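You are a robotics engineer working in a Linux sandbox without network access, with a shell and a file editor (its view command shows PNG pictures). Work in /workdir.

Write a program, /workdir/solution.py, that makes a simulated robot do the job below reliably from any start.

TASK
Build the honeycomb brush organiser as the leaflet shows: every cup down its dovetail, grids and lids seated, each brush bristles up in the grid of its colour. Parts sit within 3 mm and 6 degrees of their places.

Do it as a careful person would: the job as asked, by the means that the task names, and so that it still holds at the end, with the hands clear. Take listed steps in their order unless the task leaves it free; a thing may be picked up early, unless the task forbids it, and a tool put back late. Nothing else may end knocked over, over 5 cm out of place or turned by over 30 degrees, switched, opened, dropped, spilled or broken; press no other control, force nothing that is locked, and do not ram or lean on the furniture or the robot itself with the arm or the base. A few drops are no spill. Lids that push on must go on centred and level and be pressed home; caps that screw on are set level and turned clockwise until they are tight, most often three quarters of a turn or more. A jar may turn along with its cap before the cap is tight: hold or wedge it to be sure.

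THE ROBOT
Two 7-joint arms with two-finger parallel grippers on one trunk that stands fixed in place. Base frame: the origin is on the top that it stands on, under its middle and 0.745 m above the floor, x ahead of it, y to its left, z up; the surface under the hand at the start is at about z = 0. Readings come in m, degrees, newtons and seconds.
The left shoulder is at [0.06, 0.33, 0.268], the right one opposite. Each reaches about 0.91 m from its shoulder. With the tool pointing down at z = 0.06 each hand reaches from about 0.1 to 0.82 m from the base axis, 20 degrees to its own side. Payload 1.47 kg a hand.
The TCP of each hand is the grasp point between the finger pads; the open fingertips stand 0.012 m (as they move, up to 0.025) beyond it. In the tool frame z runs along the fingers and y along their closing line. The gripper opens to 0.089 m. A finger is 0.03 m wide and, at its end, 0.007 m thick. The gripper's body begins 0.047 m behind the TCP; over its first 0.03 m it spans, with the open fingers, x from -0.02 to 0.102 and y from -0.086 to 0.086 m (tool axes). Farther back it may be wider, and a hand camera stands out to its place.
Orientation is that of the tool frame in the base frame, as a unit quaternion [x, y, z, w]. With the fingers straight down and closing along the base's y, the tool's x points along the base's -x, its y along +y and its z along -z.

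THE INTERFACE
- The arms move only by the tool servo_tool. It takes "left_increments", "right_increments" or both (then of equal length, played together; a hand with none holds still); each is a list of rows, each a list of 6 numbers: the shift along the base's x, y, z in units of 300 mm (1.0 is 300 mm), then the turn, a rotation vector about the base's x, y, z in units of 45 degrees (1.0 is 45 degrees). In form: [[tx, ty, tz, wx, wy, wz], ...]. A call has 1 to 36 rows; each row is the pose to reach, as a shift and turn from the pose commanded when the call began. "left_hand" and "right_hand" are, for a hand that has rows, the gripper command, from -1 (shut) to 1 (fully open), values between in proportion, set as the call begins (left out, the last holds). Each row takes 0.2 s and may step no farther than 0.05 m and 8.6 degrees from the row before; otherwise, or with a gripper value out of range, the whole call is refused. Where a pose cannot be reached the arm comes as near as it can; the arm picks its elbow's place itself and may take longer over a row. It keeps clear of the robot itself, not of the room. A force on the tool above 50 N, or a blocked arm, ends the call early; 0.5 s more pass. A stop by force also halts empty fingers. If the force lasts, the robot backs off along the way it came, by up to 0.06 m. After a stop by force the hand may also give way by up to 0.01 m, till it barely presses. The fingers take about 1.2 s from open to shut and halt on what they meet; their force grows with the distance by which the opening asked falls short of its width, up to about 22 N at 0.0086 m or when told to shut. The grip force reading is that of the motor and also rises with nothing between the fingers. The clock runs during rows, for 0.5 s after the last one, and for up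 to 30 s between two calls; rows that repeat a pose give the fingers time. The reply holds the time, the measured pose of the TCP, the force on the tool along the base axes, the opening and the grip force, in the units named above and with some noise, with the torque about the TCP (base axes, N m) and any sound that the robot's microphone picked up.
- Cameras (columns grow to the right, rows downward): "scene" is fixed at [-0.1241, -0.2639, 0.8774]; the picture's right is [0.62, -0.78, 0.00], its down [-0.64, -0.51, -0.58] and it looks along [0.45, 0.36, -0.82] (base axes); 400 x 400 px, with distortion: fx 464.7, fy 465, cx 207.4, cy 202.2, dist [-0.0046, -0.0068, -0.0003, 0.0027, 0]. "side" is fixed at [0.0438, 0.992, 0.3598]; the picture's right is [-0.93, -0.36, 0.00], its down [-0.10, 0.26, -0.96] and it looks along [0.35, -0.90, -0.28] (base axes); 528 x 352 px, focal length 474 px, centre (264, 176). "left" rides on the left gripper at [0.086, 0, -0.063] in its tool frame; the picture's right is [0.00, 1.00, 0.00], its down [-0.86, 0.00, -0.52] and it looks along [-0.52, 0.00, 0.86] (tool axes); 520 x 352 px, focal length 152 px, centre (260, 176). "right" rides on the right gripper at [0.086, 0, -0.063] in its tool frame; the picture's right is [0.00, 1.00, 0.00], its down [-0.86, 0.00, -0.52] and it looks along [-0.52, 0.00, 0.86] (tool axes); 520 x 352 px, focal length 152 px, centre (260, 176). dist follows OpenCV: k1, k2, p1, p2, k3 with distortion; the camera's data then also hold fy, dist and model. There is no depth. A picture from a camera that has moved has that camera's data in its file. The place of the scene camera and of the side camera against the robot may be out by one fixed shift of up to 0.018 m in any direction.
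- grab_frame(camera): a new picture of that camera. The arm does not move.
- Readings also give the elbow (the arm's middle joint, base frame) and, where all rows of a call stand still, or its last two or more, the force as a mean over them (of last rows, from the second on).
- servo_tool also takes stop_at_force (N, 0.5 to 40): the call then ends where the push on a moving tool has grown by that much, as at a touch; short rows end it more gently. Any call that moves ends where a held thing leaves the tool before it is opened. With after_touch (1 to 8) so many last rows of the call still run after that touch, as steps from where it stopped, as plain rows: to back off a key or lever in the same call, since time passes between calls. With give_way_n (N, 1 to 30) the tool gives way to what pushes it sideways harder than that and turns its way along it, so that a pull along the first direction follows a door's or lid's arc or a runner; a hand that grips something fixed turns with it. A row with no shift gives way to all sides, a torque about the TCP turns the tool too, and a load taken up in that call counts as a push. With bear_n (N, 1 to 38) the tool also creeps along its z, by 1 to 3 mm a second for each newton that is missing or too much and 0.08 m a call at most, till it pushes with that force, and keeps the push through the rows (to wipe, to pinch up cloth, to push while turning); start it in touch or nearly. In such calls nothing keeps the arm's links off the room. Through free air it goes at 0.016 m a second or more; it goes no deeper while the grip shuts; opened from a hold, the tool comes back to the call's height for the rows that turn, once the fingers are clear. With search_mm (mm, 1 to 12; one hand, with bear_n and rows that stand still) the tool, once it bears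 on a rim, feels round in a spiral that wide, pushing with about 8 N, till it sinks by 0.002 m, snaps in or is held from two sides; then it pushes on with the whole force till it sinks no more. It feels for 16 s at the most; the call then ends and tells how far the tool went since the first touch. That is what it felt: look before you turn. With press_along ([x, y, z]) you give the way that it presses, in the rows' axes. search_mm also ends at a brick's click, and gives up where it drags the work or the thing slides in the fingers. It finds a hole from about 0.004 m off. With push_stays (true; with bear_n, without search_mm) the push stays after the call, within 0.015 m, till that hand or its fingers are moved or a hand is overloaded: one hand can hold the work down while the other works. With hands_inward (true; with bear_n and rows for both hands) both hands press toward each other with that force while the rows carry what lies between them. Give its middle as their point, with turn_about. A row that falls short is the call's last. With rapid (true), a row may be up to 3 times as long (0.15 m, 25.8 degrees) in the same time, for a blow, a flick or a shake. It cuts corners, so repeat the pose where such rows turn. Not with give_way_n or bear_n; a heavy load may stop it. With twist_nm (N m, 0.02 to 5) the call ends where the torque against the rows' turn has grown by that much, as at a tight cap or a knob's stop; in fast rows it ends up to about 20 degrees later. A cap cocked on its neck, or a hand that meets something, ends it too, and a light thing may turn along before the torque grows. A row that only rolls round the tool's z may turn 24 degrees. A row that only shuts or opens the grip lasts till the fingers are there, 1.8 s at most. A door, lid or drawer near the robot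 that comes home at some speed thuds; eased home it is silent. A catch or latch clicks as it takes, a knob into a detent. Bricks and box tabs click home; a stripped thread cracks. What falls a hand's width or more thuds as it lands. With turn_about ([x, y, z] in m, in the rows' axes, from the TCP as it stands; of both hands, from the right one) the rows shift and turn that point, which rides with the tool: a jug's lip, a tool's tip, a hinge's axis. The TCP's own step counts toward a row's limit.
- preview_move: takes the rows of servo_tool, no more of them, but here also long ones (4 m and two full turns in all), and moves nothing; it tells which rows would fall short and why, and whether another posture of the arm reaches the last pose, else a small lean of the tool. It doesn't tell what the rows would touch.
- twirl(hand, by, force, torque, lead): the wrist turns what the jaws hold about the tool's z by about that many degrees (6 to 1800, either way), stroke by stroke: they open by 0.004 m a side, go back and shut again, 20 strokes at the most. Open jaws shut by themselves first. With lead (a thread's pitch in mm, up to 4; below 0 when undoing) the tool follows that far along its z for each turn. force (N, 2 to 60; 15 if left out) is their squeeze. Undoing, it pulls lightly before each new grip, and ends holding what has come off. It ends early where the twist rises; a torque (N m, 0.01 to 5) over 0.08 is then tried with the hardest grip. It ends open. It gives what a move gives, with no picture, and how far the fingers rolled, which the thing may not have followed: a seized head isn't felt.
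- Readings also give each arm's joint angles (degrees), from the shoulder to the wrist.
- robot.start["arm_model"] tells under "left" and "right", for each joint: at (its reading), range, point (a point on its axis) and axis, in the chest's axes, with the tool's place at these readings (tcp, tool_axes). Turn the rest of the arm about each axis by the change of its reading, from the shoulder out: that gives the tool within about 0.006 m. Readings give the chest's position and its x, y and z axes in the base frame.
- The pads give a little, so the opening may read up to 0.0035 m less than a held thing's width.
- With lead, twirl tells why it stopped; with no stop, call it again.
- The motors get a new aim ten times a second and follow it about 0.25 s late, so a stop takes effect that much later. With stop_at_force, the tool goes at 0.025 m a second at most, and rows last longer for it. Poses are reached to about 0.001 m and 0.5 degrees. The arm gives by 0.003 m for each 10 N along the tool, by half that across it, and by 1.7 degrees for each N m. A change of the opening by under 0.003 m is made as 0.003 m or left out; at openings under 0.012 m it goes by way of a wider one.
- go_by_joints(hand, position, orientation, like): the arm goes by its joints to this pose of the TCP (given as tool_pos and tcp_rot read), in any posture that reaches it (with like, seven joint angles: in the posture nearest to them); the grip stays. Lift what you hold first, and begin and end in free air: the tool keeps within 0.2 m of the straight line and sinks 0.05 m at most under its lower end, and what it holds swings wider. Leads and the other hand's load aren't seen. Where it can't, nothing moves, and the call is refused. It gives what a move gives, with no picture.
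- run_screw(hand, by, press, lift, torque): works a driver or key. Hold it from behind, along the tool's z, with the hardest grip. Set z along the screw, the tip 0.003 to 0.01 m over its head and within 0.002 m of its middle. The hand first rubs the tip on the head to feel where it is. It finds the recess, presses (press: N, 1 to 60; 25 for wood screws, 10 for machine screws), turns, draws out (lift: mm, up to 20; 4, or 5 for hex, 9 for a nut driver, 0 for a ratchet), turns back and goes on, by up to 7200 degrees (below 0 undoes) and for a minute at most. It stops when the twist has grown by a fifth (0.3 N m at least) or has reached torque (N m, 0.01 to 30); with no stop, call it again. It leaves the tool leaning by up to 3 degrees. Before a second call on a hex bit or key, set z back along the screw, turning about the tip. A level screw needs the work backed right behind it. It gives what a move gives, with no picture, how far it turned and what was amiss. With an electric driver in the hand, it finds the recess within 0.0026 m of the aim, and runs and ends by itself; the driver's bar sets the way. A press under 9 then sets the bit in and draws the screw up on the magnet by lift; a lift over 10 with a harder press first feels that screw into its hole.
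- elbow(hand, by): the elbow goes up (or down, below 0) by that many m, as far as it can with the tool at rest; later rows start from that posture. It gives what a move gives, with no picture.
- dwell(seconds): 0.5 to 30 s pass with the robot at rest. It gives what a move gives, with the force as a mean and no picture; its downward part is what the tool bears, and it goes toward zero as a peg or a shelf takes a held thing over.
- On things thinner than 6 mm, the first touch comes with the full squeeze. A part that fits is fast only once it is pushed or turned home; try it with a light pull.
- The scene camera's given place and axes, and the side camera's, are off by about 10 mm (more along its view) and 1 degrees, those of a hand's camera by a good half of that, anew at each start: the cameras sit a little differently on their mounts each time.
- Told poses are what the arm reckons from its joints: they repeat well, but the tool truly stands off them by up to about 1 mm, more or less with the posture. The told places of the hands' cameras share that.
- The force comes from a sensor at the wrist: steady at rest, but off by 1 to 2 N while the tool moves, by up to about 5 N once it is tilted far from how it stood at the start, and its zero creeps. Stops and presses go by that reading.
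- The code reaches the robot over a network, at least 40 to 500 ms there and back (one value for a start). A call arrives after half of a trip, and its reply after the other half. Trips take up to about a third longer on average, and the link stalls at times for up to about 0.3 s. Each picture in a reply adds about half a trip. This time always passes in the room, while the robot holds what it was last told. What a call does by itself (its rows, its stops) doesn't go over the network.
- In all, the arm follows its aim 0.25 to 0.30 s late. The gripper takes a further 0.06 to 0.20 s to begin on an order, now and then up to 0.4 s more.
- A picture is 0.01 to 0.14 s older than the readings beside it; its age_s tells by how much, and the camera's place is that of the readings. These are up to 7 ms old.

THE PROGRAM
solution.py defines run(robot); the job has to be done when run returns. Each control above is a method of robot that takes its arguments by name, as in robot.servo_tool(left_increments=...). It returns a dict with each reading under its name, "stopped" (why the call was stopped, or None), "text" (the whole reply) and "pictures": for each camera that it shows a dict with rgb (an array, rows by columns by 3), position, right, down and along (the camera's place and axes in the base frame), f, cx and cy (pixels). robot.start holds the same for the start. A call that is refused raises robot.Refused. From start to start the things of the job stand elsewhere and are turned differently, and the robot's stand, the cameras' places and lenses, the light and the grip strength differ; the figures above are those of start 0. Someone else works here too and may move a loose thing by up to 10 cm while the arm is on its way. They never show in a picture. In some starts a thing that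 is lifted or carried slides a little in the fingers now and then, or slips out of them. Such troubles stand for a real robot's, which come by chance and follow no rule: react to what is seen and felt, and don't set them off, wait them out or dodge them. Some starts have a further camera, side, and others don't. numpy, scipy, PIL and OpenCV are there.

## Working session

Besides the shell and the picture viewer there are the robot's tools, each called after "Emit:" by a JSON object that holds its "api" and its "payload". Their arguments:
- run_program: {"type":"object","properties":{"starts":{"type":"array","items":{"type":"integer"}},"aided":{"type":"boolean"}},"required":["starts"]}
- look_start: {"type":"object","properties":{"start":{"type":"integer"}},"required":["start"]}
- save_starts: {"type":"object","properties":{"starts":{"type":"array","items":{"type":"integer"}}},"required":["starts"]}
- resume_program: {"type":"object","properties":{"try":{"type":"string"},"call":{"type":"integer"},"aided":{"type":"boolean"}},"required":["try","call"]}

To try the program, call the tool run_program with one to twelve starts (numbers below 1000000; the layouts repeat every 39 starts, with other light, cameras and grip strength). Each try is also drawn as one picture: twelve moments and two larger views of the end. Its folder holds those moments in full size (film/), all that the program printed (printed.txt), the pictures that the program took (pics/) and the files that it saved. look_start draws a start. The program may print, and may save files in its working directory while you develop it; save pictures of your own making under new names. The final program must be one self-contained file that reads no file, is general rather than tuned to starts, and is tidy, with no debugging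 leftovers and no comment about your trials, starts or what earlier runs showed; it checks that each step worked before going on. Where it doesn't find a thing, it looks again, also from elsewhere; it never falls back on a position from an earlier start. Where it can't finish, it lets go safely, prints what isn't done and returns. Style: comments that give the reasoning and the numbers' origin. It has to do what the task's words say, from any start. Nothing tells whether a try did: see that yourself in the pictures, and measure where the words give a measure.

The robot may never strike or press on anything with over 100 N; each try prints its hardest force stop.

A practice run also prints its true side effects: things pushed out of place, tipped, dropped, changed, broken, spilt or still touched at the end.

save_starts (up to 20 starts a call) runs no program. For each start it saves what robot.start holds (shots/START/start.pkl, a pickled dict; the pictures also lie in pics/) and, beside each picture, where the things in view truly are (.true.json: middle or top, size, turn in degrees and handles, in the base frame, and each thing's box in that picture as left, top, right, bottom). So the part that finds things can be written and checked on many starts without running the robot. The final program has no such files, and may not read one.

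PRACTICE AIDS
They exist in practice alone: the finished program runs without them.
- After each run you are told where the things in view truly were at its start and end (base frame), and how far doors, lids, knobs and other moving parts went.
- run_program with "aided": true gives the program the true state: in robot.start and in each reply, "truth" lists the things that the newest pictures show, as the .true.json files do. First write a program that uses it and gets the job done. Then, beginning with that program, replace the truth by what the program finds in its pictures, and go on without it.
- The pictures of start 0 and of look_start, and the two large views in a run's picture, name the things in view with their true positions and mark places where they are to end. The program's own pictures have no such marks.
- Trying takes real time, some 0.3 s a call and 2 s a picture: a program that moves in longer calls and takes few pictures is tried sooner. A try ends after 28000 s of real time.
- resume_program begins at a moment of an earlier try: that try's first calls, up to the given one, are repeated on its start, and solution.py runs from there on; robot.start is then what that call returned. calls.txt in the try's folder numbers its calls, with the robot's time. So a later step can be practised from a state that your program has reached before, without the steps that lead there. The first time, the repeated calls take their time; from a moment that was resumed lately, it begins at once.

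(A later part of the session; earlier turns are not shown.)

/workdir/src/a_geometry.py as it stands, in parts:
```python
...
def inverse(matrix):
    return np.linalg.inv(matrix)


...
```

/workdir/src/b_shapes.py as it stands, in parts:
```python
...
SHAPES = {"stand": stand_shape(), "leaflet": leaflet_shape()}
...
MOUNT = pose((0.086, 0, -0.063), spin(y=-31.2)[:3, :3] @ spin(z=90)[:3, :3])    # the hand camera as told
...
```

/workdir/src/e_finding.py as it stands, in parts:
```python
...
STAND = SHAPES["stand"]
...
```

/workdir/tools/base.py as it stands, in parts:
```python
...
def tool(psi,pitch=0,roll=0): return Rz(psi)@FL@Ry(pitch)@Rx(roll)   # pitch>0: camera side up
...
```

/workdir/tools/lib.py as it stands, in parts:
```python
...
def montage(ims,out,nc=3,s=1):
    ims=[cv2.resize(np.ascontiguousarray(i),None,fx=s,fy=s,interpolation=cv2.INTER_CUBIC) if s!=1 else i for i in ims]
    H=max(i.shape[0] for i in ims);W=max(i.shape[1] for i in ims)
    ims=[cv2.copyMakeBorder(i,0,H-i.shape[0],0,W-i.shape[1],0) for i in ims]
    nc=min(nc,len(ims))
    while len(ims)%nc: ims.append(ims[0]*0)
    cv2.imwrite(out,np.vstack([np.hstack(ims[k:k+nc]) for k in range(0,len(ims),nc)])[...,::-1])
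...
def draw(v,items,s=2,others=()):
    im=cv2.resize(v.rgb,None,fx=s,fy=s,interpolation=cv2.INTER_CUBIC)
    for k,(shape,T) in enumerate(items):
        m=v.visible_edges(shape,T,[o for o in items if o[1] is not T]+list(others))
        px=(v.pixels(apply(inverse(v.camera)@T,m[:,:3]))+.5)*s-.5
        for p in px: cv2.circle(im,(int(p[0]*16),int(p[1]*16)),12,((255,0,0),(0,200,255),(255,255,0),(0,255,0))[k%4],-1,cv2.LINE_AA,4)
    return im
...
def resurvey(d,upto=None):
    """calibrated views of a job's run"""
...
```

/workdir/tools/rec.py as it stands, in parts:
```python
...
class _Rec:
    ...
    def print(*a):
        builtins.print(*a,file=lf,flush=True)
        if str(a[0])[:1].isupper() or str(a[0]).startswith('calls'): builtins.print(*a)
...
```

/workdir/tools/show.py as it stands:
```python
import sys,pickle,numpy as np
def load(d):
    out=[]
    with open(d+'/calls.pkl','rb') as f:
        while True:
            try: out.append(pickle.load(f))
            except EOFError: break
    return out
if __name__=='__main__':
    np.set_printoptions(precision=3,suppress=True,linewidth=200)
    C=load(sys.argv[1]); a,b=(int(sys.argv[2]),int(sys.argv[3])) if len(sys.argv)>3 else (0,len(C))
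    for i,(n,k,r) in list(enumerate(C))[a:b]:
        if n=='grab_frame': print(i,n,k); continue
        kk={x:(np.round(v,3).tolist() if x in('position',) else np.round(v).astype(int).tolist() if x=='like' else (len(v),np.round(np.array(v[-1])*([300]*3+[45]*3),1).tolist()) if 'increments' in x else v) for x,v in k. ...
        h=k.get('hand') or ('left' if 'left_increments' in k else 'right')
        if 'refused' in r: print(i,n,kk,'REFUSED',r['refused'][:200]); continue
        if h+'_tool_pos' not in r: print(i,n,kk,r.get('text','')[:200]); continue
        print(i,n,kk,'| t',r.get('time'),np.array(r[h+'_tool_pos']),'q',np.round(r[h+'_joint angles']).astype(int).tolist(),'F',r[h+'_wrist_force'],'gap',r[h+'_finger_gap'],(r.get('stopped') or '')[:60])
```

```bash
cd /workdir && sed -n 1,175p src/d_arm.py && grep -n "def hand_shape" -A32 src/b_shapes.py
```

```text
# ----------------------------------------------------------------------------
# The arms.
# ----------------------------------------------------------------------------
class Setback(Exception):
    """A step did not work; the job looks again and tries anew."""


class Unreachable(Setback):
    """The arm cannot get there in the posture chosen."""


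class Blocked(Unreachable):
    """The arm has met something on its way."""


def hand_pose(place, camera_side, pitch=0.0):
    """The tool pointing down, its camera toward the heading camera_side; pitch lifts the camera's side."""
    return pose(place, rotation((0, 0, camera_side)) @ rotation((180, 0, 0)) @ rotation((0, pitch, 0)))


def between(a, b, share):
    return pose(a[:3, 3] + (b[:3, 3] - a[:3, 3]) * share,
                rotation(rotvec_of(b[:3, :3] @ a[:3, :3].T) * share) @ a[:3, :3])


class Arm:
    def __init__(self, robot, name):
        self.robot, self.name = robot, name
        model = robot.start["arm_model"][name]
        chest = pose(robot.start["chest position"], np.array(robot.start["chest axes"]).T)
        self.zero, self.limits = np.array(model["at"]), np.array(model["range"])
        self.points = apply(chest, model["point"])
        self.axes = np.array([unit(chest[:3, :3] @ axis) for axis in model["axis"]])
        self.home = chest @ pose(model["tcp"], Rotation.from_matrix(np.array(model["tool_axes"]).T).as_matrix())
        self.shoulder = self.points[0]
        self.camera_error = np.eye(4)
        self.held = self.grasp = None
        self.take(robot.start)
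        self.aim = self.tool

    def take(self, reply):
        self.tool = pose(reply[self.name + "_tool_pos"], Rotation.from_quat(reply[self.name + "_tcp_rot"]).as_matrix())
        self.joints = np.array(reply[self.name + "_joint angles"], float)
        self.gap = reply[self.name + "_finger_gap"]
        self.force = np.array(reply[self.name + "_wrist_force"]) #DEV
        return reply["stopped"]

    # Kinematics, used to choose postures and to foresee where the links pass.
    def forward(self, joints):
        """The tool's pose, and a point on each joint's axis with that axis."""
        turn, offset, points, axes = np.eye(3), np.zeros(3), [], []
        for point, axis, angle in zip(self.points, self.axes, joints - self.zero):
            points.append(turn @ point + offset)
            axes.append(turn @ axis)
            turn = turn @ rotation(axis * angle)
            offset = points[-1] - turn @ point
        return pose(offset, turn) @ self.home, np.array(points), np.array(axes)

    def links(self, joints):
        """The tool's pose, and points along the middle of foot and upper arm, and of forearm and wrist."""
        tool, points, axes = self.forward(joints)
        forearm = points[4] + axes[4] * (axes[4] @ (points[3] - points[4]))
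        return (tool, np.vstack([np.linspace(self.shoulder * (1, 1, 0), self.shoulder, 8), np.linspace(*points[1:3], 8)]),
                np.vstack([points[3], np.linspace(forearm, points[4], 8), tool[:3, 3] - np.outer((0.2, 0.25), tool[:3, 2])]))

    def solve(self, goal, joints):
        """Joint angles near the given ones that reach goal, with the third (the elbow's swing) kept."""
        joints, free = np.array(joints, float), [0, 1, 3, 4, 5, 6]
        for _ in range(25):
            tool, points, axes = self.forward(joints)
            turn = cv2.Rodrigues(goal[:3, :3] @ tool[:3, :3].T)[0].ravel()
            error = np.concatenate([goal[:3, 3] - tool[:3, 3], 0.2 * turn])     # a radian counts as 0.2 m
            if np.linalg.norm(error) < 3e-4:
                return joints
            jacobian = np.vstack([np.cross(axes, tool[:3, 3] - points).T, 0.2 * axes.T])[:, free]
            step = np.degrees(jacobian.T @ np.linalg.solve(jacobian @ jacobian.T + 1e-5 * np.eye(6), error))
            joints[free] += step * min(1, 30 / np.abs(step).max())
        return None

    def allows(self, joints):
        return (joints is not None and np.all(joints > self.limits[:, 0] + 4) and np.all(joints < self.limits[:, 1] - 4)
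                and joints[3] > 35)     # the elbow well short of straight

    @property
    def turned_over(self):
        return self.joints[5] < 0

    def postures(self, goal, over=False):
        """Postures that reach goal, elbow up first, then swung aside. With the wrist turned over,
        the arm reaches closest to its own foot."""
        wrist = goal[:3, 3] - 0.247 * goal[:3, 2] - self.shoulder
        if np.linalg.norm(wrist) > 0.72:
            return
        sense, out = np.sign(self.axes[0, 2]), bearing(wrist)
        roll = -sense * (bearing(turn_onto(goal[:3, 2], -UP) @ goal[:3, 0]) - out)
        for swing in (45, -45, 20, -20) if over else (0, 25, -25, 55, -55):
            joints = self.solve(goal, [sense * out, -20, swing, 130, 180 * over, 70 - 140 * over, roll + 180 * over])
            if joints is not None and self.allows(wrap(joints)) and wrap(joints[5]) * (1 - 2 * over) > 12:
                yield wrap(joints)

    # Motion.
    def rows(self, poses):
        return [[*((p[:3, 3] - self.aim[:3, 3]) / 0.3), *(rotvec_of(p[:3, :3] @ self.aim[:3, :3].T) / 45)]
                for p in poses]

    def servo(self, poses, **options):
        try:
            stopped = self.take(self.robot.servo_tool(**{self.name + "_increments": self.rows(poses)}, **options))
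        except self.robot.Refused as refusal:
            raise Setback("the %s hand's move was refused: %s" % (self.name, refusal))
        # After a stop, or short of its aim, the robot counts the next rows from about where the tool is.
        distance, angle = gap_between(self.tool, poses[-1])
        self.aim = self.tool if stopped or distance > 0.002 or angle > 1.5 else poses[-1]
        return stopped

    def line(self, goal, speed):
        distance, angle = gap_between(self.aim, goal)
        count = int(np.clip(np.ceil(max(distance / (0.2 * speed), angle / 7)), 1, 35))
        return [between(self.aim, goal, k / count) for k in range(1, count + 1)]

    def glide(self, goal, speed=0.15):
        """Go straight through free air and come to rest."""
        for _ in range(3):
            if self.servo(self.line(goal, speed) + [goal]):
                raise Setback("the %s hand was stopped on its way" % self.name)
            if self.aim is goal:
                return
        raise Unreachable("the %s hand falls short of its goal" % self.name)

    def settle(self, goal):
        """Go to a goal close by, and make good what the tool rests off it."""
        for _ in range(2):
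            if gap_between(self.tool, goal)[0] > 0.0004:
                self.aim = self.tool
                self.glide(goal, 0.03)

    def probe(self, goal, force, speed=0.025, **options):
        """Go straight until the push has grown by force. Gives the distance left to go."""
        start = self.aim
        if self.servo(self.line(goal, speed), stop_at_force=force, **options) and not options:
            # After a touch the next rows count from the line, as far along as the tool got.
            way = goal[:3, 3] - start[:3, 3]
            self.aim = between(start, goal, (self.tool[:3, 3] - start[:3, 3]) @ way / (way @ way))
        return gap_between(self.tool, goal)[0]

    def can_follow(self, poses):
        return "would fall short" not in self.robot.preview_move(**{self.name + "_increments": self.rows(poses)})["text"]

    def swing(self, goal, joints, splits=2):
        """Go by the joints into a chosen posture; if the robot finds no way, in two halves."""
        try:
            reply = self.robot.go_by_joints(hand=self.name, position=goal[:3, 3].tolist(), like=joints.tolist(),
                                            orientation=Rotation.from_matrix(goal[:3, :3]).as_quat().tolist())
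        except self.robot.Refused as refusal:
            if not splits:
                raise Unreachable("the %s arm cannot swing there: %s" % (self.name, refusal))
            halfway = (self.joints + joints) / 2
            self.swing(self.forward(halfway)[0], halfway, splits - 1)
            return self.swing(goal, joints, splits - 1)
        stopped = self.take(reply)
        self.aim = self.tool if stopped or gap_between(self.tool, goal)[0] > 0.003 else goal
        if stopped and "left the tool" in stopped:
            raise Setback("the %s hand has lost its part" % self.name)
        if stopped:
            raise Blocked("the %s arm was stopped in its swing" % self.name)

    def set_gap(self, width):
        self.servo([self.aim], **{self.name + "_hand": float(np.clip(2 * width / FULL_OPENING - 1, -1, 1))})

    def look(self):
        # The tool rests up to 1 mm off its aim. Counting the next rows from where it is cancels that.
        self.aim = self.tool
        return View(self.robot.grab_frame(camera=self.name)["pictures"][self.name], self)
307:def hand_shape(gap):
308-    """What the hand hides from its own camera, with 1 mm to spare."""
309-    shape = Shape()
310-    for low, high in hand_boxes(gap)[:12] + np.array([-0.001, 0.001])[:, None]:
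311-        shape.solid(rectangle(low[0], high[0], low[1], high[1]), low[2], high[2])
312-        shape.skin += [low, high]
313-    return shape.done()
```

```bash
cd /workdir && cat > /tmp/h1.py <<'EOF'
from lib import *
ims=[]
for d,ts in (('runs/033_start477127',(144,246)),('runs/033_start362148',None)):
    C,A,V,stand=resurvey(d)
    sel=[v for v in V if C[v.n][2].get('snap',{}).get('held')]
    sel=[min(sel,key=lambda v:abs(v.t-t)) for t in ts] if ts else [sel[1],sel[5]]
    for v in sel:
        s=C[v.n][2]['snap']; v.arm.camera_error=s['err']
        P=v.tool@inverse(s['grasp'])
        st=[p for k,p,b in s['things'] if k=='stand'][0]
        im=draw(v,[(SHAPES[s['held']],P),(STAND,st),(v.hand,v.tool)],s=3)
        ims.append(im[200:1056,330:1230]); print(d,v.t,s['held'],MOUNT[:3,:3]@s['err'][:3,3]*1000)
montage(ims,'/tmp/h1.png',2)
EOF
./py /tmp/h1.py
```

```text
runs/033_start477127 143.5 tall [ -2.313   4.329 -15.522]
runs/033_start477127 246.2 medium [ -2.313   4.329 -15.522]
runs/033_start362148 131.6 tall [-0.026  1.361 -6.392]
runs/033_start362148 208.0 medium [-0.026  1.361 -6.392]
```

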